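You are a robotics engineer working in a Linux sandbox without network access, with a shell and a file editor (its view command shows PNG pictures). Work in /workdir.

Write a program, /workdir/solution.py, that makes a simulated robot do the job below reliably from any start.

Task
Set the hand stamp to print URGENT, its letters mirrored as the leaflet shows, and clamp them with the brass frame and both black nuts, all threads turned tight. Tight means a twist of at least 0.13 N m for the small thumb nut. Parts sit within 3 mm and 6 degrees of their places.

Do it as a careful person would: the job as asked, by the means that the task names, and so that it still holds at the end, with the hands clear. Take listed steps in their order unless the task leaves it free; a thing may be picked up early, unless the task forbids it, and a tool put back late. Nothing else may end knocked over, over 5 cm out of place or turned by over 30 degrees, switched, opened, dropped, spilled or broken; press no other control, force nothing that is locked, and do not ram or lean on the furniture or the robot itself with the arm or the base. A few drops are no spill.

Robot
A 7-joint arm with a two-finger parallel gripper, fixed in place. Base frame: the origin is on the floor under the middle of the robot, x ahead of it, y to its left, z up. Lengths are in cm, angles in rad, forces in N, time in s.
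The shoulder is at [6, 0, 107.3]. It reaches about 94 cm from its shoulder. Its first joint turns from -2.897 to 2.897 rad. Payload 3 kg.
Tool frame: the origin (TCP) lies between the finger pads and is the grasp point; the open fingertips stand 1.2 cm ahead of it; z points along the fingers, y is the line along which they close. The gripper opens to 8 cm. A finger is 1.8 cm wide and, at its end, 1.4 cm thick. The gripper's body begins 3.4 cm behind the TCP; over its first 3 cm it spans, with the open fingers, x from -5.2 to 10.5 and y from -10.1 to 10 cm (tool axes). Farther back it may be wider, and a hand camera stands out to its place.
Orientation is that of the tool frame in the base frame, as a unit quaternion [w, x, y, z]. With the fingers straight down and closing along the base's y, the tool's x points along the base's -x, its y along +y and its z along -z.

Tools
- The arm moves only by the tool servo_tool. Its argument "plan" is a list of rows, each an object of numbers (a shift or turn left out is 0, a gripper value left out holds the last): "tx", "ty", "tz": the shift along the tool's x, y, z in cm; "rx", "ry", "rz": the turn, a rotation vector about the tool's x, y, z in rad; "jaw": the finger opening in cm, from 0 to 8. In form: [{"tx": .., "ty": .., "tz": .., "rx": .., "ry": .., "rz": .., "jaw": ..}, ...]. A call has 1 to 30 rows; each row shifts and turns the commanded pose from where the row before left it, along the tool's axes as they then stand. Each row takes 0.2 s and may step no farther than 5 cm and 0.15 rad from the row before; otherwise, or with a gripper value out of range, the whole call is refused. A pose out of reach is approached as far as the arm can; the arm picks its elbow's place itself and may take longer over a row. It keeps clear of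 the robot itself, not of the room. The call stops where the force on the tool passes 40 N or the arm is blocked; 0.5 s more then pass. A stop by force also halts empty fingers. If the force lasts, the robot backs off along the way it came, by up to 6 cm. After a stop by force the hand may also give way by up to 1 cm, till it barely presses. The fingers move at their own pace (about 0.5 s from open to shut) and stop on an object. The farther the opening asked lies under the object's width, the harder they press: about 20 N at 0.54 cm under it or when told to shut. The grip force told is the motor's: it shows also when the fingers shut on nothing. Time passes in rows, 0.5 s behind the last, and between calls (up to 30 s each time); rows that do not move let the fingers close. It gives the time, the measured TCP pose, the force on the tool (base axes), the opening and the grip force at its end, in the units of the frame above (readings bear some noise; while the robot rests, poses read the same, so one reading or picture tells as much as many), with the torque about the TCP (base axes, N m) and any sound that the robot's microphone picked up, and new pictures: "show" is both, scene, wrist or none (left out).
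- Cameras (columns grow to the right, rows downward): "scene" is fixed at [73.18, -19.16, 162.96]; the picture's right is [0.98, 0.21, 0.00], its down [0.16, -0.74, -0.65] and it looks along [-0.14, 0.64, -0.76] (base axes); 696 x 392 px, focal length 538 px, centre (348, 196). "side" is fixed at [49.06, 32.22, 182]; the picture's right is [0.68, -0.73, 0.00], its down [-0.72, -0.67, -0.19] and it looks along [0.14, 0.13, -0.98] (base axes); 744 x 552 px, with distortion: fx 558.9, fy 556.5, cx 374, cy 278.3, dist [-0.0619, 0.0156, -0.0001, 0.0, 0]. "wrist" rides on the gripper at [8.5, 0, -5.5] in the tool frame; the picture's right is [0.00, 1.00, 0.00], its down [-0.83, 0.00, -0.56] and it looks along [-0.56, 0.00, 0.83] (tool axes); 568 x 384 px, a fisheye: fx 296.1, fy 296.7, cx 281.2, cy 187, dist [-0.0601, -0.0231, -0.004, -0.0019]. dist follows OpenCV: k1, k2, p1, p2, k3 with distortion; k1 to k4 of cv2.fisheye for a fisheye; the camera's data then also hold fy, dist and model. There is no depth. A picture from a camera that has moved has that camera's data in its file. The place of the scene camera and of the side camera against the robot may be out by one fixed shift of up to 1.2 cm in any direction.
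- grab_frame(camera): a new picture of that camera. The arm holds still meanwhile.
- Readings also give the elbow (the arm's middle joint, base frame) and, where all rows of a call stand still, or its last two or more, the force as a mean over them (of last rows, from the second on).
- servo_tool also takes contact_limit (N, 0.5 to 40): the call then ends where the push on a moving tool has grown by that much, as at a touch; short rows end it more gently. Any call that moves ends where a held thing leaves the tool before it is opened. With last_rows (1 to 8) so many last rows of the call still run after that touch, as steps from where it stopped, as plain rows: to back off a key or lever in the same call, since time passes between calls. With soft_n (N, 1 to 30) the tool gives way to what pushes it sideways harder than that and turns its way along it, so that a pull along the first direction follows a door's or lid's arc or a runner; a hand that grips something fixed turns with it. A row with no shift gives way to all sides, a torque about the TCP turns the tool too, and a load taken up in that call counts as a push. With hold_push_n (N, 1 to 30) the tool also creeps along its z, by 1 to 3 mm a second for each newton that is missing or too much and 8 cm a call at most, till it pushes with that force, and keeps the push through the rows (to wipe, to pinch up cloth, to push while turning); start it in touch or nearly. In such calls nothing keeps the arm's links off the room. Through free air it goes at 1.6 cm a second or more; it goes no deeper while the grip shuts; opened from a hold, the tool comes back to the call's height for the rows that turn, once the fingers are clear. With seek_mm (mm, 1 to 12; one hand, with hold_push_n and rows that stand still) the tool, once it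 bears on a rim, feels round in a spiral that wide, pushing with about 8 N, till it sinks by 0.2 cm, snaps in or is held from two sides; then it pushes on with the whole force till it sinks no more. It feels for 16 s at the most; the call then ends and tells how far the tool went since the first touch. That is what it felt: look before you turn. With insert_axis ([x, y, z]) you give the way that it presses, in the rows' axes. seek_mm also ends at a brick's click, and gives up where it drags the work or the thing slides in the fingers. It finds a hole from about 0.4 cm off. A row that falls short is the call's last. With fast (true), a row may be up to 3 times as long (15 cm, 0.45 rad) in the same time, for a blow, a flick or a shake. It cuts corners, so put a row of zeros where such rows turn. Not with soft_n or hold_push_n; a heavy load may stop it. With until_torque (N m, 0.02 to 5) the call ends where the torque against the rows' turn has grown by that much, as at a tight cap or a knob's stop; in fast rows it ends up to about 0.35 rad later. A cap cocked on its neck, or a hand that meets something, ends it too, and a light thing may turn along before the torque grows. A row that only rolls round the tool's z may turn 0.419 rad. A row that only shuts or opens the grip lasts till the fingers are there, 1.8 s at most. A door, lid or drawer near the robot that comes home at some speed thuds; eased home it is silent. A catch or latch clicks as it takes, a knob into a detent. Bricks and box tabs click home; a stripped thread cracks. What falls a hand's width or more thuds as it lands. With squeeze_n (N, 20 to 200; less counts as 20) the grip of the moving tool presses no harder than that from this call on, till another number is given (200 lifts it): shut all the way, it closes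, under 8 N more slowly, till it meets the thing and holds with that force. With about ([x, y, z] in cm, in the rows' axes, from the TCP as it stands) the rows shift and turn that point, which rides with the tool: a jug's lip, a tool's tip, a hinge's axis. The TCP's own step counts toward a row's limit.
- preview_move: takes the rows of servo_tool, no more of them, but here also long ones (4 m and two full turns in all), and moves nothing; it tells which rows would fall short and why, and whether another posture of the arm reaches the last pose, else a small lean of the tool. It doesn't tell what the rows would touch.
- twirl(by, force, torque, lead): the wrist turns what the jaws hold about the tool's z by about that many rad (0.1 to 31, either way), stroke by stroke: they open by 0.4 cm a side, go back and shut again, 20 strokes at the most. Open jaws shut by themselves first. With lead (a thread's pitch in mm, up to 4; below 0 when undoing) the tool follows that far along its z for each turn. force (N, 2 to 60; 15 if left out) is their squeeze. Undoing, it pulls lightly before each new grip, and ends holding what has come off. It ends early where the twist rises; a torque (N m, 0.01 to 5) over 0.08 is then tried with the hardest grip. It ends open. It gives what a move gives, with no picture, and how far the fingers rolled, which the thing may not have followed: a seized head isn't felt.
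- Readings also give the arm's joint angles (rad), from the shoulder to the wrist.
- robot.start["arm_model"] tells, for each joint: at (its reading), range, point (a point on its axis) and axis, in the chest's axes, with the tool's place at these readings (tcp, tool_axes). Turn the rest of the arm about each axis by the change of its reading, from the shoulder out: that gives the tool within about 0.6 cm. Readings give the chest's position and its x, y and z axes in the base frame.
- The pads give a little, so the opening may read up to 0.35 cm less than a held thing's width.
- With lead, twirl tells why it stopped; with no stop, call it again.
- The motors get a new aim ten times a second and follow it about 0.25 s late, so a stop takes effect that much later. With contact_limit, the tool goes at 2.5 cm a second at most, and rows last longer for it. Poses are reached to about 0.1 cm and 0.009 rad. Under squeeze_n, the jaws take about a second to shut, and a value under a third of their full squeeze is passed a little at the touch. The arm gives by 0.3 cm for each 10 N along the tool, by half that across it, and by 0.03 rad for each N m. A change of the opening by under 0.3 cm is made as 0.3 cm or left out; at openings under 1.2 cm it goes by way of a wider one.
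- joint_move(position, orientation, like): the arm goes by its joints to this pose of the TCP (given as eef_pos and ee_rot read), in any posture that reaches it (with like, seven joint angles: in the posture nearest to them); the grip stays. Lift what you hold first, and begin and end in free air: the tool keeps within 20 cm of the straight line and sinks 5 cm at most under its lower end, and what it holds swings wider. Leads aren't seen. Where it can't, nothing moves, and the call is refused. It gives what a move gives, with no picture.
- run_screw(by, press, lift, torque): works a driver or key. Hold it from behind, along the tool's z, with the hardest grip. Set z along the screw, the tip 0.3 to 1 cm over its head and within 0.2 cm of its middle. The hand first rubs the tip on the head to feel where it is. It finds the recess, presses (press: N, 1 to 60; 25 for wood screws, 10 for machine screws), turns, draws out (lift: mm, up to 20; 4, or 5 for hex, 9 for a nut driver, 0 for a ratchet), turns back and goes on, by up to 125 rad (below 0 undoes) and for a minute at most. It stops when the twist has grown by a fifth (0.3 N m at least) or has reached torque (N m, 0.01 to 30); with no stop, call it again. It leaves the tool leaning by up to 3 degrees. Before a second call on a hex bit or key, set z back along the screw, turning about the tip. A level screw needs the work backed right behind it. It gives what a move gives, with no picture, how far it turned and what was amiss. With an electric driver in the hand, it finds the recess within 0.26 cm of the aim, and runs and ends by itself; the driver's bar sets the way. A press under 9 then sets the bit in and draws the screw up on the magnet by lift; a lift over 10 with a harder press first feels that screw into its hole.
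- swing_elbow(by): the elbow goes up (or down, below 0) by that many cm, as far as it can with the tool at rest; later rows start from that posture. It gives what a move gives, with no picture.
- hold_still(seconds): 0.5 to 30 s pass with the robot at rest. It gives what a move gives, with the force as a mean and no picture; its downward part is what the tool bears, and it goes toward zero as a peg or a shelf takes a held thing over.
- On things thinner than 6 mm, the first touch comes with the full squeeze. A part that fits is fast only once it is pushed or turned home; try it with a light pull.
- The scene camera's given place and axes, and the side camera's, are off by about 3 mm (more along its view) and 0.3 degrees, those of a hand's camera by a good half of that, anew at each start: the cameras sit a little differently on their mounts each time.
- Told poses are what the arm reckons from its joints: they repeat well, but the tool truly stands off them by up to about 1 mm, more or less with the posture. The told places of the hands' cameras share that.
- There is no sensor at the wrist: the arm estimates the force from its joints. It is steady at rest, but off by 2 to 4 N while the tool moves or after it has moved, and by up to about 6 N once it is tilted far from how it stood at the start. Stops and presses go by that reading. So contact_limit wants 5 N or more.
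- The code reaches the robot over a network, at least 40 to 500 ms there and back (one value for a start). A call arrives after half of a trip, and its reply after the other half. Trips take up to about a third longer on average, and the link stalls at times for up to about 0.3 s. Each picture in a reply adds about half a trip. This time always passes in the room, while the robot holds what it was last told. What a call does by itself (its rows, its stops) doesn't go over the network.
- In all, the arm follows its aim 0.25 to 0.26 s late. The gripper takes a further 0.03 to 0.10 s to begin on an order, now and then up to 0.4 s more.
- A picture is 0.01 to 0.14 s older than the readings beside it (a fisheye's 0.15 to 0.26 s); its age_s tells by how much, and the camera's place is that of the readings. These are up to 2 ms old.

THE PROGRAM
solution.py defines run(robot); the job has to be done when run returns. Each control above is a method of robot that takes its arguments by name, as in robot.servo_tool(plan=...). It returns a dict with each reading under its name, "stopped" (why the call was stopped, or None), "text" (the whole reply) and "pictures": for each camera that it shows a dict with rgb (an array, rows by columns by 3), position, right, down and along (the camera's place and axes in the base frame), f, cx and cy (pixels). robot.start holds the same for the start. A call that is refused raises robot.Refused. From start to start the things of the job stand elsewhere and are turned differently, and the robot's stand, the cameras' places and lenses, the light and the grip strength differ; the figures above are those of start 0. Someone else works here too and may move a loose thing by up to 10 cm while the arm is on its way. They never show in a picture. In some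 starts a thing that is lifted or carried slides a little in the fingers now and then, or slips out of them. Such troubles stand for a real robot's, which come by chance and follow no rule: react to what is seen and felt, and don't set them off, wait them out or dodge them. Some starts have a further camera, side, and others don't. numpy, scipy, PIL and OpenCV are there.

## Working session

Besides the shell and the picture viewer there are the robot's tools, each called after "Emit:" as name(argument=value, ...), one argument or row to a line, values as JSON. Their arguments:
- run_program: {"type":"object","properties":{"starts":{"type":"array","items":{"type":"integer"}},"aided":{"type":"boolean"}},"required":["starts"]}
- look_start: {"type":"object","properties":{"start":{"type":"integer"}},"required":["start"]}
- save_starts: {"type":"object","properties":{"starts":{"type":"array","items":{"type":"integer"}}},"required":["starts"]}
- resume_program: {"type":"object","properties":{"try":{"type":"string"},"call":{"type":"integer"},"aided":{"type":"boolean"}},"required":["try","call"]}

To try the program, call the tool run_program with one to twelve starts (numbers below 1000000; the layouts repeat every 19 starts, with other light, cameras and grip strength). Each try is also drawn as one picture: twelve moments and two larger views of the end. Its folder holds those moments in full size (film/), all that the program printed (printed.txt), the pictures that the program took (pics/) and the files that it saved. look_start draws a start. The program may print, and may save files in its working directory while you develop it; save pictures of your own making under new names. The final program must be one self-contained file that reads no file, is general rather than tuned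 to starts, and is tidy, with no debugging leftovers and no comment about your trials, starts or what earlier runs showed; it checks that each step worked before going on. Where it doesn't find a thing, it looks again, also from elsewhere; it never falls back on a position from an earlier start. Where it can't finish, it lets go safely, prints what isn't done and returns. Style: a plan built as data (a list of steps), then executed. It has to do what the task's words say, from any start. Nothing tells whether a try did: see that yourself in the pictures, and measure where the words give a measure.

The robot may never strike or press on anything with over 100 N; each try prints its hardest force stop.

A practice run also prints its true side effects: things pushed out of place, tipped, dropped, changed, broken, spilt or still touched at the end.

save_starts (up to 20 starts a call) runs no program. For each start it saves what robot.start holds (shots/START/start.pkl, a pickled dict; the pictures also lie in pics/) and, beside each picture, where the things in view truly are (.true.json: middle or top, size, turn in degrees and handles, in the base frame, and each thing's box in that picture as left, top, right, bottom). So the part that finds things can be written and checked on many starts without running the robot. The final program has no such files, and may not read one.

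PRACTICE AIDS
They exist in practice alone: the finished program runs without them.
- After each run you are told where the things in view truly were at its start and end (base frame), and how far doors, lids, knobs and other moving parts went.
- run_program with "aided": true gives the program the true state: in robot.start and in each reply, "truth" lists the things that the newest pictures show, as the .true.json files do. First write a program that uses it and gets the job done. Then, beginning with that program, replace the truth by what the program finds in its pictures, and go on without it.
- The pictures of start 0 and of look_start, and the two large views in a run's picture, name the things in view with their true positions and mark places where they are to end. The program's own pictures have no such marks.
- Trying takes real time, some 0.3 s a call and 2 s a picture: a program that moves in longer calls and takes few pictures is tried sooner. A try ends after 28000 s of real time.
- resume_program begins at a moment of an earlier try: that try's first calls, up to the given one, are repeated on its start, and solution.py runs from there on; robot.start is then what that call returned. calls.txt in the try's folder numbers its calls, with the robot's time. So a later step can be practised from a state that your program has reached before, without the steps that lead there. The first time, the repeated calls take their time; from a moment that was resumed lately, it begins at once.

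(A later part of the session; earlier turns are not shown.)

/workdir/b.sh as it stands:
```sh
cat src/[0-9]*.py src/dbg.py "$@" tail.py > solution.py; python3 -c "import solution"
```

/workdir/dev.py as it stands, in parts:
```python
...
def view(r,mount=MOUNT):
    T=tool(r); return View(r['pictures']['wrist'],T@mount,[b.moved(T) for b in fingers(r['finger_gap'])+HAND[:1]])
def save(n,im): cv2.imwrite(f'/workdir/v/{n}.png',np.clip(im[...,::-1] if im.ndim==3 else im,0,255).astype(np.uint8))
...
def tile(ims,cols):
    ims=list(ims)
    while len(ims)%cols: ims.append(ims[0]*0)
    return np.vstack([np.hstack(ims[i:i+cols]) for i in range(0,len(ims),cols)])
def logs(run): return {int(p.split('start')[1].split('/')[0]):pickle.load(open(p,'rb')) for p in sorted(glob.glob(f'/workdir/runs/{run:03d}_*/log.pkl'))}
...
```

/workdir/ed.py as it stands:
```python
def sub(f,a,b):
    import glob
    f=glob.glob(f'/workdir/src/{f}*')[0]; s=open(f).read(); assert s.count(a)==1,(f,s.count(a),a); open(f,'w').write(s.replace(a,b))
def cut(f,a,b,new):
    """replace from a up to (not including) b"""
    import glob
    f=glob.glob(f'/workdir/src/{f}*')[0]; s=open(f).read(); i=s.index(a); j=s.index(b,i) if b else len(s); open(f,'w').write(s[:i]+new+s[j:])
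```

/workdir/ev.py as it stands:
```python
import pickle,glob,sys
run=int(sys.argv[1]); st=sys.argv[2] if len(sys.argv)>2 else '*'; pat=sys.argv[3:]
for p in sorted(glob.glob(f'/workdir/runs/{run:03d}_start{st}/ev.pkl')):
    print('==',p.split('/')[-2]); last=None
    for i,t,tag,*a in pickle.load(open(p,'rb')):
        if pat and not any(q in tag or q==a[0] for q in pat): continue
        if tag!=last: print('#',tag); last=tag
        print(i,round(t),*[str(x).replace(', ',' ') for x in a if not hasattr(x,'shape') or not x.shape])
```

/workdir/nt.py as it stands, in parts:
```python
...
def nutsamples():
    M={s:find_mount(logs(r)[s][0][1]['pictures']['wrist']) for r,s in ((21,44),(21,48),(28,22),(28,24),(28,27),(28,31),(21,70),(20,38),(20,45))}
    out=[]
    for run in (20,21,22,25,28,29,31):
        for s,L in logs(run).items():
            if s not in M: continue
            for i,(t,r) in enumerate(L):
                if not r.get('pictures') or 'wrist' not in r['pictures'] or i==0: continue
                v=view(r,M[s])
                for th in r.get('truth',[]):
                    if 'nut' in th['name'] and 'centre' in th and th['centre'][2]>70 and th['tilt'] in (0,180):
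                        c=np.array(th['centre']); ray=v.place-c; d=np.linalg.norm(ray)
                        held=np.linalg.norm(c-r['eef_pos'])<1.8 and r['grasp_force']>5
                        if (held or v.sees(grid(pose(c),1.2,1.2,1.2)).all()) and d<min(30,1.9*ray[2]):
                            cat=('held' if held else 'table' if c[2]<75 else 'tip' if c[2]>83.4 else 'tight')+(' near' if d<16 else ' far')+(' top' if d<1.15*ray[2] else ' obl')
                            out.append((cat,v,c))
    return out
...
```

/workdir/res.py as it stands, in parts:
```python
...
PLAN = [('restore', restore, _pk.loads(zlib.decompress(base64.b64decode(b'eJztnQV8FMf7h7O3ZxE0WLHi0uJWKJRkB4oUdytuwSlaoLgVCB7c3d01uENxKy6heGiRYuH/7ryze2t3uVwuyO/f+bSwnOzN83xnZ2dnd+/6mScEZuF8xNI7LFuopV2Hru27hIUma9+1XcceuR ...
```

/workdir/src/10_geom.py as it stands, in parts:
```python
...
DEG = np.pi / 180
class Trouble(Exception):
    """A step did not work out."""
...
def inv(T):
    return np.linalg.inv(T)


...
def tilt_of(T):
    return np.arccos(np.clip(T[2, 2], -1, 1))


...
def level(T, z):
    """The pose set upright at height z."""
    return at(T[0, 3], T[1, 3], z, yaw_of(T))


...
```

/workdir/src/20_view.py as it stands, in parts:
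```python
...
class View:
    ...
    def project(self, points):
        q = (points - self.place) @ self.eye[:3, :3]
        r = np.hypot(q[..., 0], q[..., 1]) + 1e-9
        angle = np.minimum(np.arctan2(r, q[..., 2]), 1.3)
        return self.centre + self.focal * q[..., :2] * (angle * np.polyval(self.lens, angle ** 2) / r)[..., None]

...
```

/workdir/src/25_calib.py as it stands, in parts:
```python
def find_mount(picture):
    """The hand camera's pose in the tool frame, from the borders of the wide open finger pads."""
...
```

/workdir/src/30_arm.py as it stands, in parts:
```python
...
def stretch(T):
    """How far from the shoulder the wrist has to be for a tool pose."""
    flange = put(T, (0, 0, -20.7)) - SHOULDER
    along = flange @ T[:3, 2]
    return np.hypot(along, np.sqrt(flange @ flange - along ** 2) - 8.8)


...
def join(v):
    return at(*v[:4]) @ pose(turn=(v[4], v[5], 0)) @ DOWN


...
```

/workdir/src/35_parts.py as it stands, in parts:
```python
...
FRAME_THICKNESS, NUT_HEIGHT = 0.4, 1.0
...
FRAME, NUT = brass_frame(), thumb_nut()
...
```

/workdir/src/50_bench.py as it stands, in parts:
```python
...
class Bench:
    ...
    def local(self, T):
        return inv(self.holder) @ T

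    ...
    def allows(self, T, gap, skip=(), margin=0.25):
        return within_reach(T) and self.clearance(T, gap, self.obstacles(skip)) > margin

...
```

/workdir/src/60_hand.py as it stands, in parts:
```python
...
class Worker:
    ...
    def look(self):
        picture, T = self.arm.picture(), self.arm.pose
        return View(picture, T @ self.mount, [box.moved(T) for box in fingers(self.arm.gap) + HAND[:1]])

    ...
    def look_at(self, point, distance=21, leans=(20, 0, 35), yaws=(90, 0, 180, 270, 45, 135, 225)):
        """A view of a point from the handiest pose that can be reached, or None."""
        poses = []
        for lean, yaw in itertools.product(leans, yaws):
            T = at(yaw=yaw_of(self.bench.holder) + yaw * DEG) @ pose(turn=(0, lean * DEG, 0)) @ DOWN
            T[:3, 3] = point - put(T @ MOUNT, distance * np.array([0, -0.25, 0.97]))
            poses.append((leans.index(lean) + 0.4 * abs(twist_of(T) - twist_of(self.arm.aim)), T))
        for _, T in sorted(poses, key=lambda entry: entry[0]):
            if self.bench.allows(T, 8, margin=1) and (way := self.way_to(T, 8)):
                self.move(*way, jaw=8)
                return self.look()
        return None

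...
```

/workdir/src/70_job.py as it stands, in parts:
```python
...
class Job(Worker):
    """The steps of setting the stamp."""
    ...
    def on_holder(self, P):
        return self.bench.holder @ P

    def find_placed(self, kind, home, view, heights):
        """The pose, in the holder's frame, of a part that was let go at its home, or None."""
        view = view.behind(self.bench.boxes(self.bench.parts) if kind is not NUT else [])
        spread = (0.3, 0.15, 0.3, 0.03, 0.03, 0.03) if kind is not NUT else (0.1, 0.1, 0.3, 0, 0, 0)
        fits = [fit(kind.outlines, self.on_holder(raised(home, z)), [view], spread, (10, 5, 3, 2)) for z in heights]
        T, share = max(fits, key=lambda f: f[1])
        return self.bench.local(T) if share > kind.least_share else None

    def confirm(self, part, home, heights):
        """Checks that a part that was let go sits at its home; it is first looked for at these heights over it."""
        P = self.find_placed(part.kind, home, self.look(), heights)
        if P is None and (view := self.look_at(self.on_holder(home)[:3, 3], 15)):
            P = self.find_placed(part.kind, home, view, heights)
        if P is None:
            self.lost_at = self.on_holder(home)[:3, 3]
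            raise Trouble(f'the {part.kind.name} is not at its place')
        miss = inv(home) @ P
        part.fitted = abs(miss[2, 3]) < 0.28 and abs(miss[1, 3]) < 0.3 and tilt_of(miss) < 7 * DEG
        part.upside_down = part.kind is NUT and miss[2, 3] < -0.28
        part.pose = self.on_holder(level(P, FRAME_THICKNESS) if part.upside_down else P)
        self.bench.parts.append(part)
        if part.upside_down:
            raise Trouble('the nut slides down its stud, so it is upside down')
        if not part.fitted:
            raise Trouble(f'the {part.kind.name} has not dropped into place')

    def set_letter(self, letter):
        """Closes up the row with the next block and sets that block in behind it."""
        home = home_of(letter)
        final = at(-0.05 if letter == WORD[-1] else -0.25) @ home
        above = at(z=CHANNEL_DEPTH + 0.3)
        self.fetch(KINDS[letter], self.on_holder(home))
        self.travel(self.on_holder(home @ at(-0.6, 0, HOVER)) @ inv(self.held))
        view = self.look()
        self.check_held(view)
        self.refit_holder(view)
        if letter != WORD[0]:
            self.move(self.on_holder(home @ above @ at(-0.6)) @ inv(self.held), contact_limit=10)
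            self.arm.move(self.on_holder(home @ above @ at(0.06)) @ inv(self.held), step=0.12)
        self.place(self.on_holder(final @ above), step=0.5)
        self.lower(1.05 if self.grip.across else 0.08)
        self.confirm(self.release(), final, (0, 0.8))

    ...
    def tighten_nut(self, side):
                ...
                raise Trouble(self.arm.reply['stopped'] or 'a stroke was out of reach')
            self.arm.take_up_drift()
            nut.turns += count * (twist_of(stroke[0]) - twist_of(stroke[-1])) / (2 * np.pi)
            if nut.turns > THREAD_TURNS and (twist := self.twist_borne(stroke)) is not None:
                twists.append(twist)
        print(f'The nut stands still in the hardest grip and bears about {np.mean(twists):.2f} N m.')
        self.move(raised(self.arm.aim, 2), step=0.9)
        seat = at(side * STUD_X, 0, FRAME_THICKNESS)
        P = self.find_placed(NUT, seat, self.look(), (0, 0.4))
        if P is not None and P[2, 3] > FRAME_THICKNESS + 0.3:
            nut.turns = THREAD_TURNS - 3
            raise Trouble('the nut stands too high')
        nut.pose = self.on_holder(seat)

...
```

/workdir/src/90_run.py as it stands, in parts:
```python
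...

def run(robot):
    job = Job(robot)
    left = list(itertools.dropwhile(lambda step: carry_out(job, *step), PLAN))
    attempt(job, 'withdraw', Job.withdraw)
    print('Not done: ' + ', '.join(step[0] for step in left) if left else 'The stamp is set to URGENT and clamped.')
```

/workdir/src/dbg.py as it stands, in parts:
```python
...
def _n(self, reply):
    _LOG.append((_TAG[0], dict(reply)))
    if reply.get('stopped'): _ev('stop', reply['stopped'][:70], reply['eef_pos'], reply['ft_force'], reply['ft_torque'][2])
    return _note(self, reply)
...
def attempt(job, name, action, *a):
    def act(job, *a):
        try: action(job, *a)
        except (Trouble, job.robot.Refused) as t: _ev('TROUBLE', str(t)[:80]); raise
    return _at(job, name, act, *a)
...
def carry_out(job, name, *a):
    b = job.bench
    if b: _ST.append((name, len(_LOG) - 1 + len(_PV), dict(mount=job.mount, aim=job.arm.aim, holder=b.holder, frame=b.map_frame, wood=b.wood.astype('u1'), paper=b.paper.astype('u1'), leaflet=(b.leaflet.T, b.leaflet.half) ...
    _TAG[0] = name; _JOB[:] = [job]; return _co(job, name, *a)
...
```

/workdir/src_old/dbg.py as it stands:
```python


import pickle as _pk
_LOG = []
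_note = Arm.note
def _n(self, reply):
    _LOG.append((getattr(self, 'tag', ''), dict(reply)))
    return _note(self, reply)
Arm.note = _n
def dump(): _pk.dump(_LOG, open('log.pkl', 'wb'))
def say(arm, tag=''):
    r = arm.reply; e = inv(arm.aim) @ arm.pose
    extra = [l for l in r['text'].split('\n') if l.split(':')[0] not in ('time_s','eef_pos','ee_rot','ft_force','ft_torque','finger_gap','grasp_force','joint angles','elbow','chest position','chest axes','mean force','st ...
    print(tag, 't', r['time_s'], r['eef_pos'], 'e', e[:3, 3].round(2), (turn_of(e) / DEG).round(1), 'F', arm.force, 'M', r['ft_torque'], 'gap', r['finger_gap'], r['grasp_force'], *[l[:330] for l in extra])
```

```bash
cd /workdir && python3 - <<'E'
from ed import *
cut('70',"    def confirm(self","    def set_letter",'''    def confirm(self, part, home, heights):
        """Checks that a part that was let go sits at its home; it is first looked for at these heights over it."""
        def seated(P):
            miss = inv(home) @ P
            return abs(miss[2, 3]) < 0.29 and abs(miss[1, 3]) < 0.3 and tilt_of(miss) < 7 * DEG

        point = self.on_holder(home)[:3, 3]
        found = self.find_placed(part.kind, home, self.look(), heights)
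        if not any(map(seated, found)) and (view := self.look_at(point, 15, leans=(0, -15, 20))):
            found += self.find_placed(part.kind, home, view, heights)
        if not found:
            self.lost_at = point
            raise Trouble(f'the {part.kind.name} is not at its place')
        P = found[-1]
        part.fitted = seated(P)
        part.upside_down = part.kind is NUT and not part.fitted and abs(P[2, 3] - FRAME_THICKNESS) < 0.25
        part.pose = self.on_holder(level(P, FRAME_THICKNESS) if part.upside_down else P)
        self.bench.parts.append(part)
        if part.upside_down:
            raise Trouble('the nut slides down its stud, so it is upside down')
        if not part.fitted:
            raise Trouble(f'the {part.kind.name} has not dropped into place')

''')
sub('70','''        """The pose, in the holder's frame, of a part that was let go at its home, or None."""''','''        """A list with the pose, in the holder's frame, of a part that was let go at its home; empty if it isn't seen."""''')
sub('70',"return self.bench.local(T) if share > kind.least_share else None","return [self.bench.local(T)] if share > kind.least_share else []")
sub('70',"""        P = self.find_placed(NUT, seat, self.look(), (0, 0.4))
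        if P is not None and P[2, 3] > FRAME_THICKNESS + 0.3:""","""        if any(P[2, 3] > FRAME_THICKNESS + 0.3 for P in self.find_placed(NUT, seat, self.look(), (0, 0.4))):""")
sub('60',"if self.bench.allows(T, 8, margin=1) and (way","if stretch(T) > 33 and self.bench.allows(T, 8, margin=1) and (way")
cut('90',"def run(robot):",None,'''def run(robot):
    job = Job(robot)
    left = list(PLAN)
    while left and carry_out(job, *left[0]):
        left.pop(0)
    attempt(job, 'withdraw', Job.withdraw)
    if left:
        print('Not done: ' + ', '.join(step[0] for step in left))
    else:
        print('The stamp is set to URGENT and clamped.')
''')
E
sh b.sh
```

```text
(no output)
```

Emit:
run_program(
  starts=[57,61,67,64],
  aided=true,
)

```text
start 57: the program ran to its end; ended at 1146 s after 655 calls; force stops 0; side effects: none; picture: runs/032_start57/film.png
truly, at the start (base frame, cm): letter u block middle [65.1, 45.1, 75.2], turned 155.0 degrees; letter r block middle [45.9, 49.6, 75.2], turned 140.0 degrees; letter g block middle [55.5, 48.9, 75.2], turned 40.0 degrees; letter e block middle [63.8, 28.1, 75.2], turned 162.0 degrees; letter n block middle [59.7, 36.6, 75.2], turned 71.0 degrees; letter t block middle [67.2, 35.5, 75.2], turned -169.0 degrees; brass frame middle [79.7, 33.0, 75.6], turned -50.0 degrees; small thumb nut middle [72.3, 43.6, 74.5], turned 110.0 degrees; small thumb nut middle [68.0, 26.3, 74.5], turned 72.0 degrees; letter f block middle [51.5, 45.4, 75.2], turned -39.0 degrees; letter c block middle [60.9, 46.6, 75.2], turned -49.0 degrees
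truly, at the end (base frame, cm): letter u block middle [79.4, 47.1, 82.6], turned -46.0 degrees; letter r block middle [78.2, 48.4, 82.6], turned -45.0 degrees; letter g block middle [76.9, 49.6, 82.6], turned -45.0 degrees; letter e block middle [75.7, 50.9, 82.6], turned -45.0 degrees; letter n block middle [74.5, 52.1, 82.6], turned 135.0 degrees; letter t block middle [73.2, 53.4, 82.6], turned -45.0 degrees; brass frame middle [76.3, 50.2, 82.4], turned -45.0 degrees; small thumb nut middle [82.0, 44.5, 83.1], turned 69.0 degrees; small thumb nut middle [70.8, 55.9, 83.1], turned 35.0 degrees; stamp holder middle [76.4, 50.2, 79.5], turned -45.0 degrees; letter c block middle [60.9, 46.6, 75.2], turned -49.0 degrees; letter f block middle [51.5, 45.4, 75.2], turned -39.0 degrees; frame rest middle [79.7, 33.0, 74.7], turned -50.0 degrees; stamp leaflet middle [90.9, 71.1, 87.3], turned -53.0 degrees; red tape gun middle [44.2, 70.2, 76.9], turned 55.0 degrees; sender label middle [99.3, 27.5, 80.5], turned 45.0 degrees
truly, parts that move: white carton right bottom flap turns from 90 (shut) to 0 (open) degrees: -0 at the start, -0 to -0 on the way, -0 at the end; white carton right wall turns from 90 (shut) to 0 (open) degrees: 2 at the start, 2 to 2 on the way, 2 at the end
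The nut stands still in the hardest grip and bears about 0.19 N m.
The nut stands still in the hardest grip and bears about 0.19 N m.
The stamp is set to URGENT and clamped.
t 1146.2 calls 628 cpu 12

start 61: the program ran to its end; ended at 1745 s after 1145 calls; force stops 0; side effects: none; picture: runs/032_start61/film.png
truly, at the start (base frame, cm): letter u block middle [44.3, 59.7, 75.2], turned 130.0 degrees; letter r block middle [56.8, 49.9, 75.2], turned -55.0 degrees; letter g block middle [37.0, 60.2, 75.2], turned 153.0 degrees; letter e block middle [48.9, 42.1, 75.2], turned -60.0 degrees; letter n block middle [45.4, 34.8, 75.2], turned 31.0 degrees; letter t block middle [44.8, 44.9, 75.2], turned -155.0 degrees; brass frame middle [61.7, 37.8, 75.6], turned -62.0 degrees; small thumb nut middle [59.2, 26.0, 74.5], turned 142.0 degrees; small thumb nut middle [66.3, 24.5, 74.5], turned -70.0 degrees; letter f block middle [40.9, 48.9, 75.2], turned -39.0 degrees; letter c block middle [50.3, 50.1, 75.2], turned -49.0 degrees; frame rest middle [61.7, 37.8, 74.7], turned -62.0 degrees
truly, at the end (base frame, cm): letter u block middle [68.8, 50.6, 82.6], turned -45.0 degrees; letter r block middle [67.6, 51.8, 82.6], turned -45.0 degrees; letter g block middle [66.3, 53.1, 82.6], turned -45.0 degrees; letter e block middle [65.1, 54.3, 82.6], turned -45.0 degrees; letter n block middle [63.9, 55.6, 82.6], turned 135.0 degrees; letter t block middle [62.6, 56.9, 82.6], turned -45.0 degrees; brass frame middle [65.7, 53.7, 82.4], turned -45.0 degrees; small thumb nut middle [71.4, 48.0, 83.1], turned 142.0 degrees; small thumb nut middle [60.1, 59.4, 83.1], turned -98.0 degrees; stamp holder middle [65.8, 53.7, 79.5], turned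 -45.0 degrees; letter c block middle [50.3, 50.1, 75.2], turned -49.0 degrees; frame rest middle [61.7, 37.8, 74.7], turned -62.0 degrees; letter f block middle [40.9, 48.9, 75.2], turned -39.0 degrees; stamp leaflet middle [74.8, 74.3, 87.3], turned -46.0 degrees; red tape gun middle [33.6, 73.7, 76.9], turned 55.0 degrees; sender label middle [88.7, 31.0, 80.5], turned 45.0 degrees
truly, parts that move: white carton right wall turns from 90 (shut) to 0 (open) degrees: 2 at the start, 2 to 2 on the way, 2 at the end; white carton right bottom flap turns from 90 (shut) to 0 (open) degrees: -0 at the start, -0 to -0 on the way, -0 at the end
set the letter U: stopped in row 11: the held thing left the tool; the commanded pose is now the measured one
set the letter G: stopped in row 17: the held thing left the tool; the commanded pose is now the measured one
The nut stands still in the hardest grip and bears about 0.27 N m.
tighten the left nut: stopped in row 1: the held thing left the tool; the commanded pose is now the measured one
tighten the left nut: the nut has not caught its thread
tighten the left nut: stopped in row 6: the held thing left the tool; the commanded pose is now the measured one
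tighten the left nut: stopped in row 1: the held thing left the tool; the commanded pose is now the measured one
The nut stands still in the hardest grip and bears about 0.24 N m.
The stamp is set to URGENT and clamped.
t 1744.6 calls 1097 cpu 21

start 67: the program ran to its end; ended at 1627 s after 784 calls; force stops 0; side effects: none; picture: runs/032_start67/film.png
truly, at the start (base frame, cm): letter u block middle [64.3, 51.6, 75.2], turned 1.0 degrees; letter r block middle [66.3, 30.4, 75.2], turned 49.0 degrees; letter g block middle [71.3, 41.7, 75.2], turned -172.0 degrees; letter e block middle [59.0, 39.8, 75.2], turned -99.0 degrees; letter n block middle [62.5, 35.6, 75.2], turned 172.0 degrees; letter t block middle [55.6, 34.5, 75.2], turned 115.0 degrees; brass frame middle [78.6, 25.0, 75.6], turned -72.0 degrees; small thumb nut middle [68.1, 36.6, 74.5], turned 134.0 degrees; small thumb nut middle [69.7, 17.6, 74.5], turned 29.0 degrees; letter f block middle [55.0, 41.9, 75.2], turned -39.0 degrees
truly, at the end (base frame, cm): letter u block middle [83.0, 43.5, 82.6], turned -46.0 degrees; letter r block middle [81.7, 44.8, 82.6], turned -46.0 degrees; letter g block middle [80.5, 46.1, 82.6], turned -46.0 degrees; letter e block middle [79.3, 47.3, 82.6], turned -46.0 degrees; letter n block middle [78.0, 48.5, 82.6], turned -46.0 degrees; letter t block middle [76.8, 49.8, 82.6], turned -46.0 degrees; brass frame middle [79.9, 46.6, 82.4], turned -45.0 degrees; small thumb nut middle [85.6, 40.9, 83.1], turned 102.0 degrees; small thumb nut middle [74.3, 52.3, 83.1], turned -15.0 degrees; stamp holder middle [79.9, 46.6, 79.5], turned -45.0 degrees; letter c block middle [64.4, 43.1, 75.2], turned -49.0 degrees; letter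 f block middle [55.0, 41.9, 75.2], turned -39.0 degrees; stamp leaflet middle [92.3, 63.7, 87.3], turned -56.0 degrees; frame rest middle [78.6, 25.0, 74.7], turned -72.0 degrees; red tape gun middle [47.7, 66.7, 76.9], turned 55.0 degrees; sender label middle [102.9, 24.0, 80.5], turned 45.0 degrees
truly, parts that move: white carton right bottom flap turns from 90 (shut) to 0 (open) degrees: -0 at the start, -0 to -0 on the way, -0 at the end
The nut stands still in the hardest grip and bears about 0.25 N m.
The nut stands still in the hardest grip and bears about 0.23 N m.
inspect the stamp: the U is not seen at its place
inspect the stamp: the nut is not seen at its place
inspect the stamp: the nut is not seen at its place
inspect the stamp: the nut is not seen at its place
inspect the stamp: the nut is not seen at its place
Not done: inspect the stamp
t 1626.4 calls 751 cpu 14

start 64: the program ran to its end; ended at 266 s after 156 calls; force stops 0; side effects: none; picture: runs/032_start64/film.png
truly, at the start (base frame, cm): letter u block middle [38.3, 65.0, 75.2], turned 174.0 degrees; letter r block middle [43.3, 28.4, 75.2], turned 103.0 degrees; letter g block middle [34.4, 43.2, 75.2], turned -109.0 degrees; letter e block middle [50.6, 18.9, 75.2], turned -112.0 degrees; letter n block middle [48.4, 47.7, 75.2], turned -81.0 degrees; letter t block middle [34.7, 33.1, 75.2], turned 111.0 degrees; brass frame middle [54.4, 35.4, 75.6], turned -23.0 degrees; small thumb nut middle [26.9, 55.7, 74.5], turned 163.0 degrees; small thumb nut middle [53.9, 24.2, 74.5], turned 8.0 degrees
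truly, at the end (base frame, cm): letter u block middle [58.2, 47.0, 82.6], turned -45.0 degrees; letter r block middle [56.9, 48.3, 82.6], turned -45.0 degrees; letter g block middle [55.7, 49.6, 82.6], turned -45.0 degrees; letter e block middle [54.5, 50.8, 82.6], turned -45.0 degrees; letter n block middle [53.2, 52.1, 82.6], turned -45.0 degrees; letter t block middle [52.0, 53.4, 82.6], turned -45.0 degrees; brass frame middle [54.4, 35.4, 75.6], turned -23.0 degrees; small thumb nut middle [26.9, 55.7, 74.5], turned 163.0 degrees; small thumb nut middle [53.9, 24.2, 74.5], turned 8.0 degrees; stamp holder middle [55.1, 50.2, 79.5], turned -45.0 degrees; stamp leaflet middle [66.9, 65.4, 87.3], turned -35.0 degrees; letter c block middle [39.7, 46.6, 75.2], turned -49.0 degrees; frame rest middle [54.4, 35.4, 74.7], turned -23.0 degrees; letter f block middle [30.3, 45.4, 75.2], turned -39.0 degrees; red tape gun middle [23.0, 70.2, 76.9], turned 55.0 degrees; sender label middle [78.1, 27.5, 80.5], turned 45.0 degrees
truly, parts that move: white carton right top flap turns from 90 (shut) to 0 (open) degrees: -0 at the start, -0 to -0 on the way, -0 at the end; white carton right bottom flap turns from 90 (shut) to 0 (open) degrees: -0 at the start, -0 to -0 on the way, -0 at the end
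lay on the brass frame: the hand has no room at the frame
lay on the brass frame: the hand has no room at the frame
lay on the brass frame: the hand has no room at the frame
lay on the brass frame: the hand has no room at the frame
lay on the brass frame: the hand has no room at the frame
Not done: lay on the brass frame, set on the right nut, tighten the right nut, set on the left nut, tighten the left nut, inspect the stamp
t 266.1 calls 138 cpu 25
```

```bash
cd /workdir; python3 ev.py 32 61 left | cut -c1-210 | head -90; python3 ev.py 32 67 inspect | cut -c1-150 | head -50;  python3 ev.py 32 64 frame | cut -c1-150 | head -20
```

```text
== 032_start61
# set on the left nut
294 568 take nut grip x-0.0 yaw-105 lean25 skew0 [20.79 -20.41 -8.2 0.0 0.0 -45.47]
295 569 take [0.0 0.03 0.0 0.0 0.0 0.0] 0.94
298 573 fit_held [-0.02 -0.03 -0.08 1.16 -0.04 -0.0] 0.84
301 581 fit_held [-0.01 0.0 -0.17 0.14 -0.01 -0.0] 1.0
301 581 follow_frame [-0.14 -0.01 0.0 0.0 0.0 -0.69] 0.64
306 588 release [-7.95 0.03 0.74 0.06 0.04 -0.05] [-1.3 -1.3 0.4]
309 592 find_placed [-0.01 0.01 -0.17 0.0 0.0 -0.0] 1.0
309 592 find_placed [-0.02 -0.02 0.19 0.0 0.0 -0.0] 0.94
# tighten the left nut
311 595 follow_frame [-0.03 -0.02 0.0 0.0 0.0 -0.18] 0.83
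360 786 twist 0.34 [2.0 2.0 2.0 2.0 2.0 2.04 2.04 2.07 2.07] 31.1
381 810 twist None [2.07 2.07 2.04 2.0 2.0 2.0 2.04 2.04 2.04] 31.1
402 833 twist None [2.07 2.07 2.04 2.04 2.0 2.0 2.04 2.04 2.04] 30.8
423 857 twist None [2.07 2.07 2.04 2.04 2.0 2.0 2.04 2.04 2.04] 30.9
444 880 twist None [2.07 2.07 2.04 2.04 2.0 2.0 2.0 2.04 2.04] 31.2
465 903 twist None [2.07 2.07 2.07 2.04 2.0 2.0 2.0 2.04 2.04] 31.3
486 926 twist None [2.07 2.07 2.07 2.04 2.0 2.0 2.0 2.04 2.04] 30.8
507 949 twist None [2.07 2.07 2.07 2.04 2.04 2.0 2.0 2.04 2.04] 31.3
528 972 twist None [2.07 2.07 2.07 2.04 2.04 2.0 2.0 2.04 2.04] 30.5
549 994 twist None [2.07 2.07 2.07 2.04 2.04 2.0 2.0 2.04 2.04] 30.8
570 1017 twist None [2.07 2.07 2.07 2.04 2.04 2.0 2.0 2.0 2.04] 30.5
591 1039 twist None [2.07 2.07 2.07 2.07 2.04 2.0 2.0 2.0 2.04] 31.2
612 1062 twist None [2.07 2.07 2.07 2.07 2.04 2.0 2.0 2.04 2.04] 31.5
633 1085 twist None [2.07 2.07 2.07 2.07 2.04 2.04 2.0 2.0 2.04] 31.0
654 1108 twist None [2.04 2.07 2.07 2.07 2.04 2.04 2.0 2.0 2.04] 30.9
675 1130 twist None [2.04 2.07 2.07 2.07 2.04 2.04 2.0 2.0 2.04] 30.8
696 1153 twist None [2.04 2.07 2.07 2.07 2.04 2.04 2.0 2.0 2.04] 30.9
717 1176 twist None [2.04 2.07 2.07 2.07 2.04 2.04 2.0 2.0 2.0] 30.8
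738 1199 twist None [2.04 2.07 2.07 2.07 2.07 2.04 2.0 2.0 2.0] 31.2
759 1222 twist None [2.04 2.07 2.07 2.07 2.07 2.0 2.0 2.0 2.0] 30.8
780 1245 twist None [2.04 2.04 2.07 2.07 2.07 2.04 2.04 2.0 2.0] 30.8
801 1267 twist None [2.04 2.07 2.07 2.07 2.07 2.04 2.04 2.0 2.0] 31.2
822 1290 twist None [2.04 2.04 2.07 2.07 2.07 2.04 2.04 2.0 2.0] 31.4
843 1313 twist None [2.04 2.04 2.07 2.07 2.07 2.04 2.04 2.0 2.0] 31.2
864 1336 twist None [2.04 2.04 2.07 2.07 2.07 2.04 2.04 2.0 2.0] 31.1
885 1358 twist None [2.04 2.04 2.07 2.07 2.07 2.04 2.04 2.0 2.0] 30.8
906 1381 twist None [2.04 2.04 2.07 2.07 2.07 2.04 2.04 2.0 2.0] 31.2
922 1400 stop stopped in row 1: the held thing left the tool; the commanded pose is  [59.72 59.34 85.07] [-0.2 0.6 -0.2] 0.0
922 1400 TROUBLE stopped in row 1: the held thing left the tool; the commanded pose is now the me
926 1405 follow_frame [0.05 0.04 0.0 0.0 0.0 0.03] 0.68
928 1408 TROUBLE the nut has not caught its thread
930 1411 take nut grip x-0.0 yaw-105 lean25 skew0 [-7.98 -0.03 0.68 0.0 0.0 -29.85]
931 1412 take [0.05 0.21 0.0 0.0 0.0 -0.0] 0.72
934 1416 fit_held [-0.02 -0.06 -0.26 1.19 -0.01 -0.0] 0.56
936 1419 stop stopped in row 6: the held thing left the tool; the commanded pose is  [59.93 59.43 86.63] [0.4 0.4 -0.8] 0.12
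936 1419 TROUBLE stopped in row 6: the held thing left the tool; the commanded pose is now the me
939 1422 search nut [-8.1 -0.1 0.0]
941 1425 match 0.53 nut on its rim [33.13 71.83 74.0 0.0 0.0 72.0]
941 1425 match 0.9 nut on its rim [43.2 86.83 74.0 0.0 0.0 90.0]
941 1425 match 0.56 nut on its rim [80.53 55.0 74.0 0.0 0.0 54.0]
941 1425 match 0.53 nut on its rim [56.93 79.77 74.0 0.0 0.0 36.0]
941 1425 match 0.45 nut on its rim [74.76 60.77 74.0 0.0 0.0 54.0]
942 1429 take nut grip x-0.0 yaw-105 lean25 skew0 [-7.97 0.03 0.4 0.0 0.0 -44.63]
943 1430 take [-0.0 0.05 0.0 0.0 0.0 0.0] 0.86
946 1434 fit_held [-0.02 -0.04 -0.09 0.81 -0.01 -0.0] 0.62
949 1439 fit_held [-0.0 -0.01 -0.23 0.47 0.01 0.0] 0.44
949 1439 follow_frame [0.02 0.0 0.0 0.0 0.0 1.19] 0.1
952 1444 release [-8.02 0.07 0.94 -0.08 0.0 0.15] [-1.1 0.9 0.9]
955 1447 find_placed [-0.0 -0.03 -0.15 0.0 0.0 0.0] 0.94
955 1447 find_placed [-0.01 -0.06 0.21 0.0 0.0 0.0] 0.94
957 1451 follow_frame [-0.07 -0.04 0.0 0.0 0.0 0.09] 0.49
1006 1643 twist 0.3 [2.0 2.04 2.04 2.07 2.07 2.07 2.04 2.04 2.0] 30.9
1022 1662 stop stopped in row 1: the held thing left the tool; the commanded pose is  [59.75 59.28 85.05] [-0.3 0.8 0.2] -0.03
1022 1662 TROUBLE stopped in row 1: the held thing left the tool; the commanded pose is now the me
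1026 1668 follow_frame [0.04 0.07 0.0 0.0 0.0 0.39] 0.71
1049 1693 twist 0.25 [2.0 2.04 2.04 2.07 2.07 2.07 2.04 2.04 2.0] 31.0
1070 1715 twist 0.27 [2.0 2.04 2.04 2.07 2.07 2.07 2.04 2.04 2.0] 31.2
1091 1738 twist 0.2 [2.0 2.04 2.04 2.07 2.07 2.07 2.04 2.04 2.0] 31.5
1093 1741 find_placed [0.02 -0.0 -0.17 0.0 0.0 0.0] 0.81
1093 1741 find_placed [0.03 0.0 -0.47 0.0 0.0 0.0] 0.78
== 032_start67
# inspect the stamp
736 1605 follow_frame [-0.15 0.01 0.0 0.0 0.0 -0.24] 0.55
736 1605 inspect [0.3 0.06 0.0 0.0 0.0 -0.5] 0.98
736 1605 TROUBLE the U is not seen at its place
739 1610 follow_frame [-0.02 -0.0 0.0 0.0 0.0 0.02] 0.67
739 1610 inspect [0.29 0.05 0.0 0.0 0.0 -1.07] 1.0
739 1610 inspect [0.28 0.07 0.0 0.0 0.0 -0.37] 1.0
739 1610 inspect [0.29 0.08 0.0 0.0 0.0 -0.86] 1.0
739 1610 inspect [0.28 0.08 0.0 0.0 0.0 -1.02] 1.0
739 1610 inspect [0.27 0.07 0.0 0.0 0.0 -0.05] 1.0
739 1610 inspect [0.27 0.09 0.0 0.0 0.0 -0.49] 1.0
739 1610 inspect [0.0 0.0 0.2 0.01 -0.27 0.07] 0.56
739 1610 inspect [0.32 0.08 0.0 0.0 0.0 0.0] 0.72
739 1610 TROUBLE the nut is not seen at its place
742 1614 follow_frame [0.12 -0.01 0.0 0.0 0.0 0.03] 0.63
742 1614 inspect [0.19 0.04 0.0 0.0 0.0 -0.51] 1.0
742 1614 inspect [0.19 0.07 0.0 0.0 0.0 -0.32] 1.0
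742 1614 inspect [0.2 0.08 0.0 0.0 0.0 -1.06] 1.0
742 1614 inspect [0.19 0.08 0.0 0.0 0.0 0.33] 1.0
742 1614 inspect [0.18 0.09 0.0 0.0 0.0 -0.47] 1.0
742 1614 inspect [0.17 0.08 0.0 0.0 0.0 -0.22] 1.0
742 1614 inspect [0.2 -0.0 0.1 0.02 -0.44 0.01] 0.54
742 1614 inspect [0.22 0.09 0.0 0.0 0.0 -0.0] 0.75
742 1614 inspect [0.35 0.1 0.0 0.0 0.0 -0.0] 0.8
742 1614 TROUBLE the nut is not seen at its place
745 1619 follow_frame [-0.1 0.03 0.0 0.0 0.0 -0.06] 0.62
745 1619 inspect [0.29 0.05 0.0 0.0 0.0 -0.04] 1.0
745 1619 inspect [0.28 0.07 0.0 0.0 0.0 -0.46] 1.0
745 1619 inspect [0.29 0.07 0.0 0.0 0.0 0.13] 0.99
745 1619 inspect [0.27 0.07 0.0 0.0 0.0 -0.76] 1.0
745 1619 inspect [0.27 0.08 0.0 0.0 0.0 -0.62] 1.0
745 1619 inspect [0.26 0.08 0.0 0.0 0.0 -0.62] 1.0
745 1619 inspect [0.03 0.0 0.18 0.02 -0.11 -0.01] 0.54
745 1619 inspect [0.3 0.08 0.0 0.0 0.0 -0.0] 0.78
745 1619 TROUBLE the nut is not seen at its place
748 1624 follow_frame [0.02 -0.04 0.0 0.0 0.0 -0.03] 0.57
748 1624 inspect [0.24 0.06 0.0 0.0 0.0 -0.01] 1.0
748 1624 inspect [0.23 0.08 0.0 0.0 0.0 -0.39] 1.0
748 1624 inspect [0.24 0.08 0.0 0.0 0.0 -0.66] 0.99
748 1624 inspect [0.22 0.08 0.0 0.0 0.0 -0.61] 0.99
748 1624 inspect [0.22 0.08 0.0 0.0 0.0 -0.16] 1.0
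748 1624 inspect [0.21 0.08 0.0 0.0 0.0 -0.67] 1.0
748 1624 inspect [0.22 0.0 0.06 0.02 -0.25 0.07] 0.55
748 1624 inspect [0.25 0.08 0.0 0.0 0.0 -0.0] 0.81
748 1624 inspect [0.4 0.11 0.0 0.0 0.0 -0.0] 0.83
748 1624 TROUBLE the nut is not seen at its place
== 032_start64
# lay on the brass frame
131 248 shift frame
131 248 TROUBLE the hand has no room at the frame
132 252 shift frame
132 252 TROUBLE the hand has no room at the frame
133 255 shift frame
133 255 TROUBLE the hand has no room at the frame
134 258 shift frame
134 258 TROUBLE the hand has no room at the frame
135 262 shift frame
135 262 TROUBLE the hand has no room at the frame
```

View /workdir/runs/032_start64/film.png

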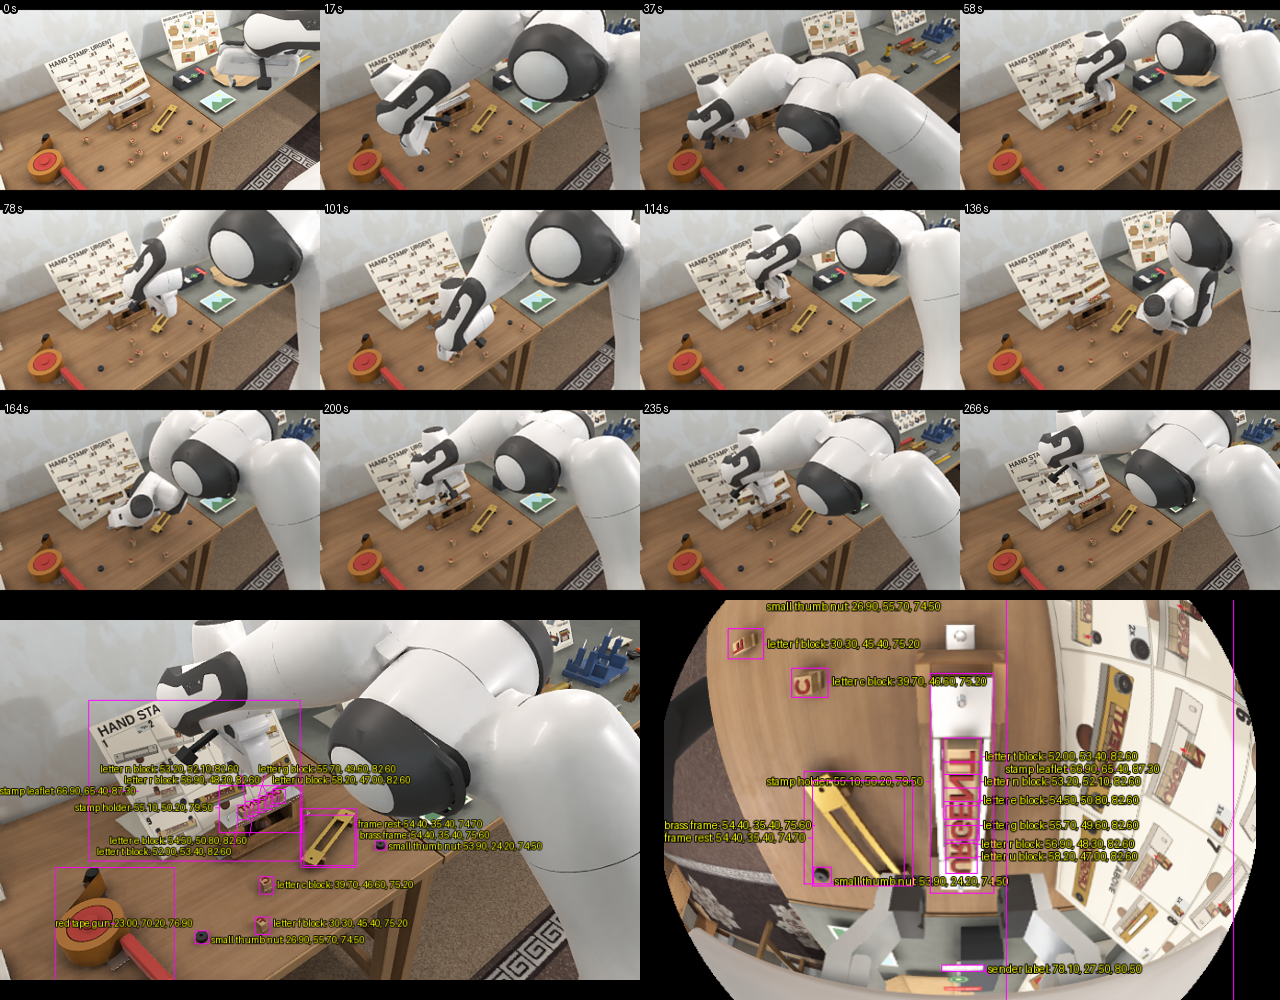

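```bash
cd /workdir && cat > t.py <<'E'
from dev import *
L=logs(32)[61]
ims=[]
m=find_mount(L[0][1]['pictures']['wrist'])
for i,(t,r) in enumerate(L):
    if i<295: continue
    N=[th for th in r.get('truth',[]) if 'nut' in th['name'] and th['centre'][0]<64 and th['centre'][1]>50]
    if r.get('pictures'):
        print(i,round(r['time_s']),r['eef_pos'],r['finger_gap'],[(th['centre'],th.get('yaw'),th['tilt']) for th in N])
        if N: 
            v=view(r,m); u=v.project(np.array(N[0]['centre'])); im=cv2.resize(cv2.getRectSubPix(v.rgb,(120,120),tuple(map(float,u))),(300,300)); cv2.putText(im,str(i),(2,14),0,0.5,(255,255,0),1); ims.append(im)
save('a',tile(ims,4))
for i in list(range(304,362))+list(range(918,950)):
    r=L[i][1]; print(i,round(r['time_s']),r['eef_pos'],r['finger_gap'],r['grasp_force'],r['ft_force'],r['ft_torque'][2],r.get('sound',''),r['text'][-60:].replace('\n',' ') if 'heard' in r['text'] else '')
E
python3 t.py
```

```text
295 569 [66.12, 24.48, 78.96] 3.33 []
298 573 [66.2, 24.46, 75.75] 2.07 []
301 581 [59.97, 59.13, 86.65] 2.07 [([60.1, 59.3, 85.4], -50.0, 1)]
309 592 [60.04, 59.29, 86.86] 2.92 [([60.1, 59.4, 83.6], -50.0, 0)]
311 595 [59.91, 59.51, 86.51] 2.92 [([60.1, 59.4, 83.6], -50.0, 0)]
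926 1405 [59.81, 59.6, 86.47] 2.89 [([60.2, 59.4, 83.1], -95.0, 0)]
931 1412 [59.95, 59.45, 87.82] 3.29 [([60.2, 59.4, 83.1], -95.0, 0)]
934 1416 [60.14, 59.42, 84.58] 2.07 [([60.2, 59.4, 83.1], -95.0, 1)]
939 1422 [55.51, 55.02, 95.15] 7.99 [([60.1, 59.4, 83.1], -95.0, 0)]
941 1425 [55.51, 55.02, 95.15] 7.99 [([60.1, 59.4, 83.1], -95.0, 0)]
943 1430 [60.03, 59.39, 87.5] 3.37 [([60.1, 59.4, 83.1], -95.0, 0)]
946 1434 [60.07, 59.38, 84.34] 2.04 [([60.1, 59.4, 83.1], -95.0, 0)]
949 1439 [60.05, 59.29, 86.73] 2.07 [([60.2, 59.4, 85.4], -92.0, 12)]
955 1447 [60.15, 59.43, 86.92] 3.0 [([60.2, 59.5, 83.7], -95.0, 3)]
957 1451 [59.99, 59.42, 86.57] 3.0 [([60.2, 59.5, 83.7], -95.0, 3)]
1026 1668 [59.83, 59.53, 86.5] 2.89 [([60.1, 59.4, 83.1], -96.0, 0)]
1093 1741 [59.81, 59.47, 86.5] 2.59 [([60.1, 59.4, 83.1], -98.0, 0)]
1095 1744 [59.49, 53.77, 91.21] 7.96 [([60.1, 59.4, 83.1], -98.0, 0)]
304 584 [59.96, 59.3, 85.46] 2.07 30.6 [-0.4, -0.5, -1.1] 0.04  
305 586 [59.96, 59.3, 85.47] 2.07 31.3 [-0.4, -0.5, -1.1] 0.04  
306 588 [60.0, 59.31, 84.86] 2.04 30.8 [-1.3, -1.3, 0.4] 0.04  
307 589 [60.0, 59.32, 84.86] 2.92 0.0 [-0.5, 0.3, -0.2] 0.1  
308 591 [60.04, 59.28, 86.86] 2.92 0.1 [0.7, 0.9, -1.4] 0.14  
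309 592 [60.04, 59.29, 86.86] 2.92 0.0 [0.6, 0.9, -1.4] 0.14  
310 594 [59.9, 59.52, 86.53] 2.92 0.0 [-0.6, 0.8, -0.4] 0.05  
311 595 [59.91, 59.51, 86.51] 2.92 0.0 [-0.6, 0.7, -0.3] 0.05  
312 597 [59.9, 59.49, 84.54] 2.92 0.0 [0.3, 0.0, -0.5] 0.07  
313 598 [59.9, 59.49, 84.55] 2.63 0.1 [0.3, 0.0, -0.5] 0.06  
314 604 [59.89, 59.5, 84.49] 2.66 0.1 [-0.8, -0.6, -1.0] 0.18  
315 611 [59.82, 59.47, 84.56] 2.59 0.1 [0.5, -0.7, -1.2] 0.02  
316 618 [59.82, 59.45, 84.55] 2.63 0.0 [0.8, -0.6, -1.0] 0.02  
317 624 [59.83, 59.52, 84.55] 2.66 0.0 [-0.6, -0.1, -1.0] 0.06  
318 630 [59.83, 59.38, 84.51] 2.55 0.1 [0.6, 0.0, -1.4] 0.01  
319 637 [59.78, 59.46, 84.53] 2.63 0.1 [0.5, -0.1, -0.7] 0.0  
320 643 [59.81, 59.44, 84.51] 2.59 0.1 [0.1, -0.7, -0.3] 0.09  
321 649 [59.82, 59.42, 84.52] 2.55 0.0 [1.5, 0.7, -0.8] 0.01  
322 656 [59.78, 59.45, 84.53] 2.59 0.0 [1.2, -0.7, -1.0] -0.01  
323 662 [59.8, 59.46, 84.55] 2.63 0.1 [0.6, 0.1, -0.5] 0.0  
324 668 [59.82, 59.46, 84.53] 2.66 0.1 [-0.1, -1.3, -0.1] 0.07  
325 675 [59.83, 59.45, 84.54] 2.55 0.1 [-0.5, -0.8, -0.6] 0.02  
326 681 [59.78, 59.45, 84.55] 2.59 0.0 [0.9, -0.3, -0.3] -0.01  
327 688 [59.81, 59.46, 84.52] 2.63 0.0 [0.4, -1.0, -0.9] 0.12  
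328 694 [59.82, 59.44, 84.53] 2.66 0.1 [0.7, -0.2, -1.0] 0.01  
329 700 [59.79, 59.43, 84.52] 2.55 0.1 [0.3, -0.7, -1.6] 0.03  
330 707 [59.79, 59.48, 84.56] 2.55 0.1 [0.1, -0.8, -1.5] 0.08  
331 713 [59.79, 59.44, 84.56] 2.55 0.1 [0.8, -1.1, -1.5] 0.06  
332 719 [59.86, 59.44, 84.53] 2.59 0.1 [0.3, -0.9, -0.8] 0.03  
333 725 [59.86, 59.41, 84.55] 2.63 0.0 [0.8, -0.6, -2.0] -0.08  
334 732 [59.82, 59.49, 84.49] 2.55 0.0 [0.6, -0.5, -0.3] 0.0  
335 738 [59.81, 59.43, 84.51] 2.66 0.1 [0.9, -0.8, -0.9] 0.0  
336 744 [59.78, 59.49, 84.52] 2.63 0.0 [-0.4, -1.2, -1.3] 0.2  
337 751 [59.81, 59.48, 84.54] 2.55 0.0 [-1.1, -0.4, -1.6] 0.18  
338 757 [59.8, 59.45, 84.55] 2.63 0.0 [0.4, -0.2, -0.4] 0.09  
339 763 [59.82, 59.45, 84.5] 2.55 0.1 [-1.5, 0.0, -1.0] 0.12  
340 770 [59.86, 59.43, 84.53] 2.63 0.1 [0.3, -0.4, -0.4] 0.08  
341 770 [59.87, 59.43, 84.53] 2.63 0.1 [0.3, -0.3, -0.4] 0.07  
342 771 [59.78, 59.45, 84.59] 2.63 0.0 [0.1, 0.0, -0.8] 0.06  
343 772 [59.85, 59.42, 84.56] 2.63 0.0 [-0.4, -0.8, -0.9] 0.13  
344 773 [59.81, 59.37, 84.51] 2.63 0.1 [-0.5, -0.3, -1.3] 0.01  
345 774 [59.76, 59.38, 84.59] 2.63 0.0 [-0.8, -0.3, -2.1] 0.01  
346 774 [59.76, 59.41, 84.61] 2.63 0.0 [-0.5, -0.1, -2.4] 0.05  
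347 775 [59.74, 59.3, 84.52] 2.63 0.0 [-0.4, -0.1, -2.3] 0.02  
348 776 [59.79, 59.34, 84.53] 2.63 0.0 [0.1, -0.3, -1.7] -0.02  
349 776 [59.78, 59.37, 84.59] 2.63 0.0 [0.2, -1.2, -1.4] 0.11  
350 778 [59.79, 59.32, 84.55] 2.0 30.8 [-0.2, -1.7, -1.3] 0.11  
351 778 [59.79, 59.32, 84.55] 2.0 31.0 [-0.2, -1.7, -1.3] 0.12  
352 779 [59.8, 59.35, 84.55] 2.0 30.6 [-1.0, -1.0, -1.2] 0.26  
353 780 [59.79, 59.36, 84.55] 2.0 31.0 [-0.4, -1.8, -1.7] 0.25  
354 781 [59.79, 59.38, 84.55] 2.0 31.3 [-1.1, -1.7, -1.6] 0.4  
355 782 [59.79, 59.41, 84.55] 2.0 30.7 [-1.0, -1.2, -1.4] 0.4  
356 782 [59.78, 59.45, 84.52] 2.04 31.1 [-1.1, 0.4, -1.4] 0.37  
357 783 [59.78, 59.47, 84.52] 2.04 30.9 [-0.7, 1.0, -1.2] 0.38  
358 784 [59.78, 59.46, 84.53] 2.07 30.7 [-0.5, -0.6, -1.5] 0.37  
359 784 [59.77, 59.47, 84.53] 2.07 31.1 [-1.0, 1.0, -1.2] 0.24  
360 786 [59.76, 59.47, 84.53] 2.55 0.0 [-0.8, -0.9, -1.0] 0.09  
361 792 [59.79, 59.43, 84.53] 2.59 0.1 [-0.8, -1.3, -0.9] 0.22  
918 1396 [59.74, 59.25, 84.55] 2.0 30.6 [-1.6, -0.2, -0.4] -0.01  
919 1397 [59.69, 59.29, 84.55] 2.04 31.1 [-2.8, -2.1, 0.3] 0.35  
920 1398 [59.68, 59.35, 84.6] 2.04 31.0 [-0.7, 1.7, 0.2] 0.2  
921 1398 [59.72, 59.37, 84.68] 2.04 31.0 [-2.2, 1.5, 1.5] 0.07  
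922 1400 [59.72, 59.34, 85.07] 0.0 24.7 [-0.2, 0.6, -0.2] 0.0  
923 1401 [59.68, 59.45, 85.06] 0.59 0.0 [0.1, 0.4, -0.4] 0.0  
924 1403 [59.65, 59.38, 88.26] 0.59 0.1 [-0.3, 0.2, -2.2] 0.04  
925 1404 [59.82, 59.6, 86.49] 2.89 0.0 [0.3, 0.0, -0.8] 0.06  
926 1405 [59.81, 59.6, 86.47] 2.89 0.1 [0.2, 0.0, -0.9] 0.06  
927 1406 [59.92, 59.56, 84.47] 2.89 0.0 [0.4, -0.4, -0.2] 0.06  
928 1408 [59.91, 59.56, 84.47] 2.59 0.1 [0.3, -0.3, -0.1] 0.05  
929 1409 [59.92, 59.59, 87.74] 2.59 0.1 [-0.4, -0.5, -1.5] -0.18  
930 1411 [59.95, 59.45, 87.82] 3.29 0.1 [0.4, -0.3, -0.8] 0.02  
931 1412 [59.95, 59.45, 87.82] 3.29 0.1 [0.4, -0.3, -0.8] 0.02  
932 1414 [60.13, 59.51, 84.62] 3.29 0.0 [0.1, 0.2, 0.9] 0.1  
933 1415 [60.14, 59.42, 84.58] 2.07 30.6 [-1.0, -2.9, 0.8] 0.12  
934 1416 [60.14, 59.42, 84.58] 2.07 31.3 [-1.0, -2.9, 0.7] 0.12  
935 1418 [60.14, 59.53, 86.58] 2.07 31.1 [1.1, 1.4, -4.3] 0.13  
936 1419 [59.93, 59.43, 86.63] 0.0 24.4 [0.4, 0.4, -0.8] 0.12  
937 1420 [59.95, 59.41, 86.62] 0.0 23.9 [0.5, 0.5, -0.6] 0.12  
938 1422 [55.5, 55.04, 95.19] 7.99 0.1 [-0.3, 1.0, -0.5] 0.08  
939 1422 [55.51, 55.02, 95.15] 7.99 0.1 [0.2, 0.9, -1.0] 0.1  
940 1424 [55.51, 55.02, 95.15] 7.99 0.0 [0.2, 0.8, -1.0] 0.1  
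941 1425 [55.51, 55.02, 95.15] 7.99 0.0 [0.2, 0.8, -1.0] 0.11  
942 1429 [60.03, 59.39, 87.49] 3.37 0.1 [0.5, 1.0, -0.2] 0.13  
943 1430 [60.03, 59.39, 87.5] 3.37 0.0 [0.4, 1.0, -0.1] 0.13  
944 1432 [60.08, 59.38, 84.33] 3.37 0.1 [0.0, 1.2, 0.5] 0.1  
945 1434 [60.08, 59.38, 84.34] 2.04 30.0 [0.1, 1.3, 0.6] 0.11  
946 1434 [60.07, 59.38, 84.34] 2.04 30.6 [0.1, 1.3, 0.6] 0.1  
947 1436 [60.09, 59.38, 86.3] 2.04 30.8 [-0.2, 0.4, -4.5] -0.07  
948 1438 [60.04, 59.28, 86.73] 2.07 30.9 [0.1, 0.0, -2.7] -0.1  
949 1439 [60.05, 59.29, 86.73] 2.07 31.1 [-0.1, 0.1, -3.0] -0.07  
```

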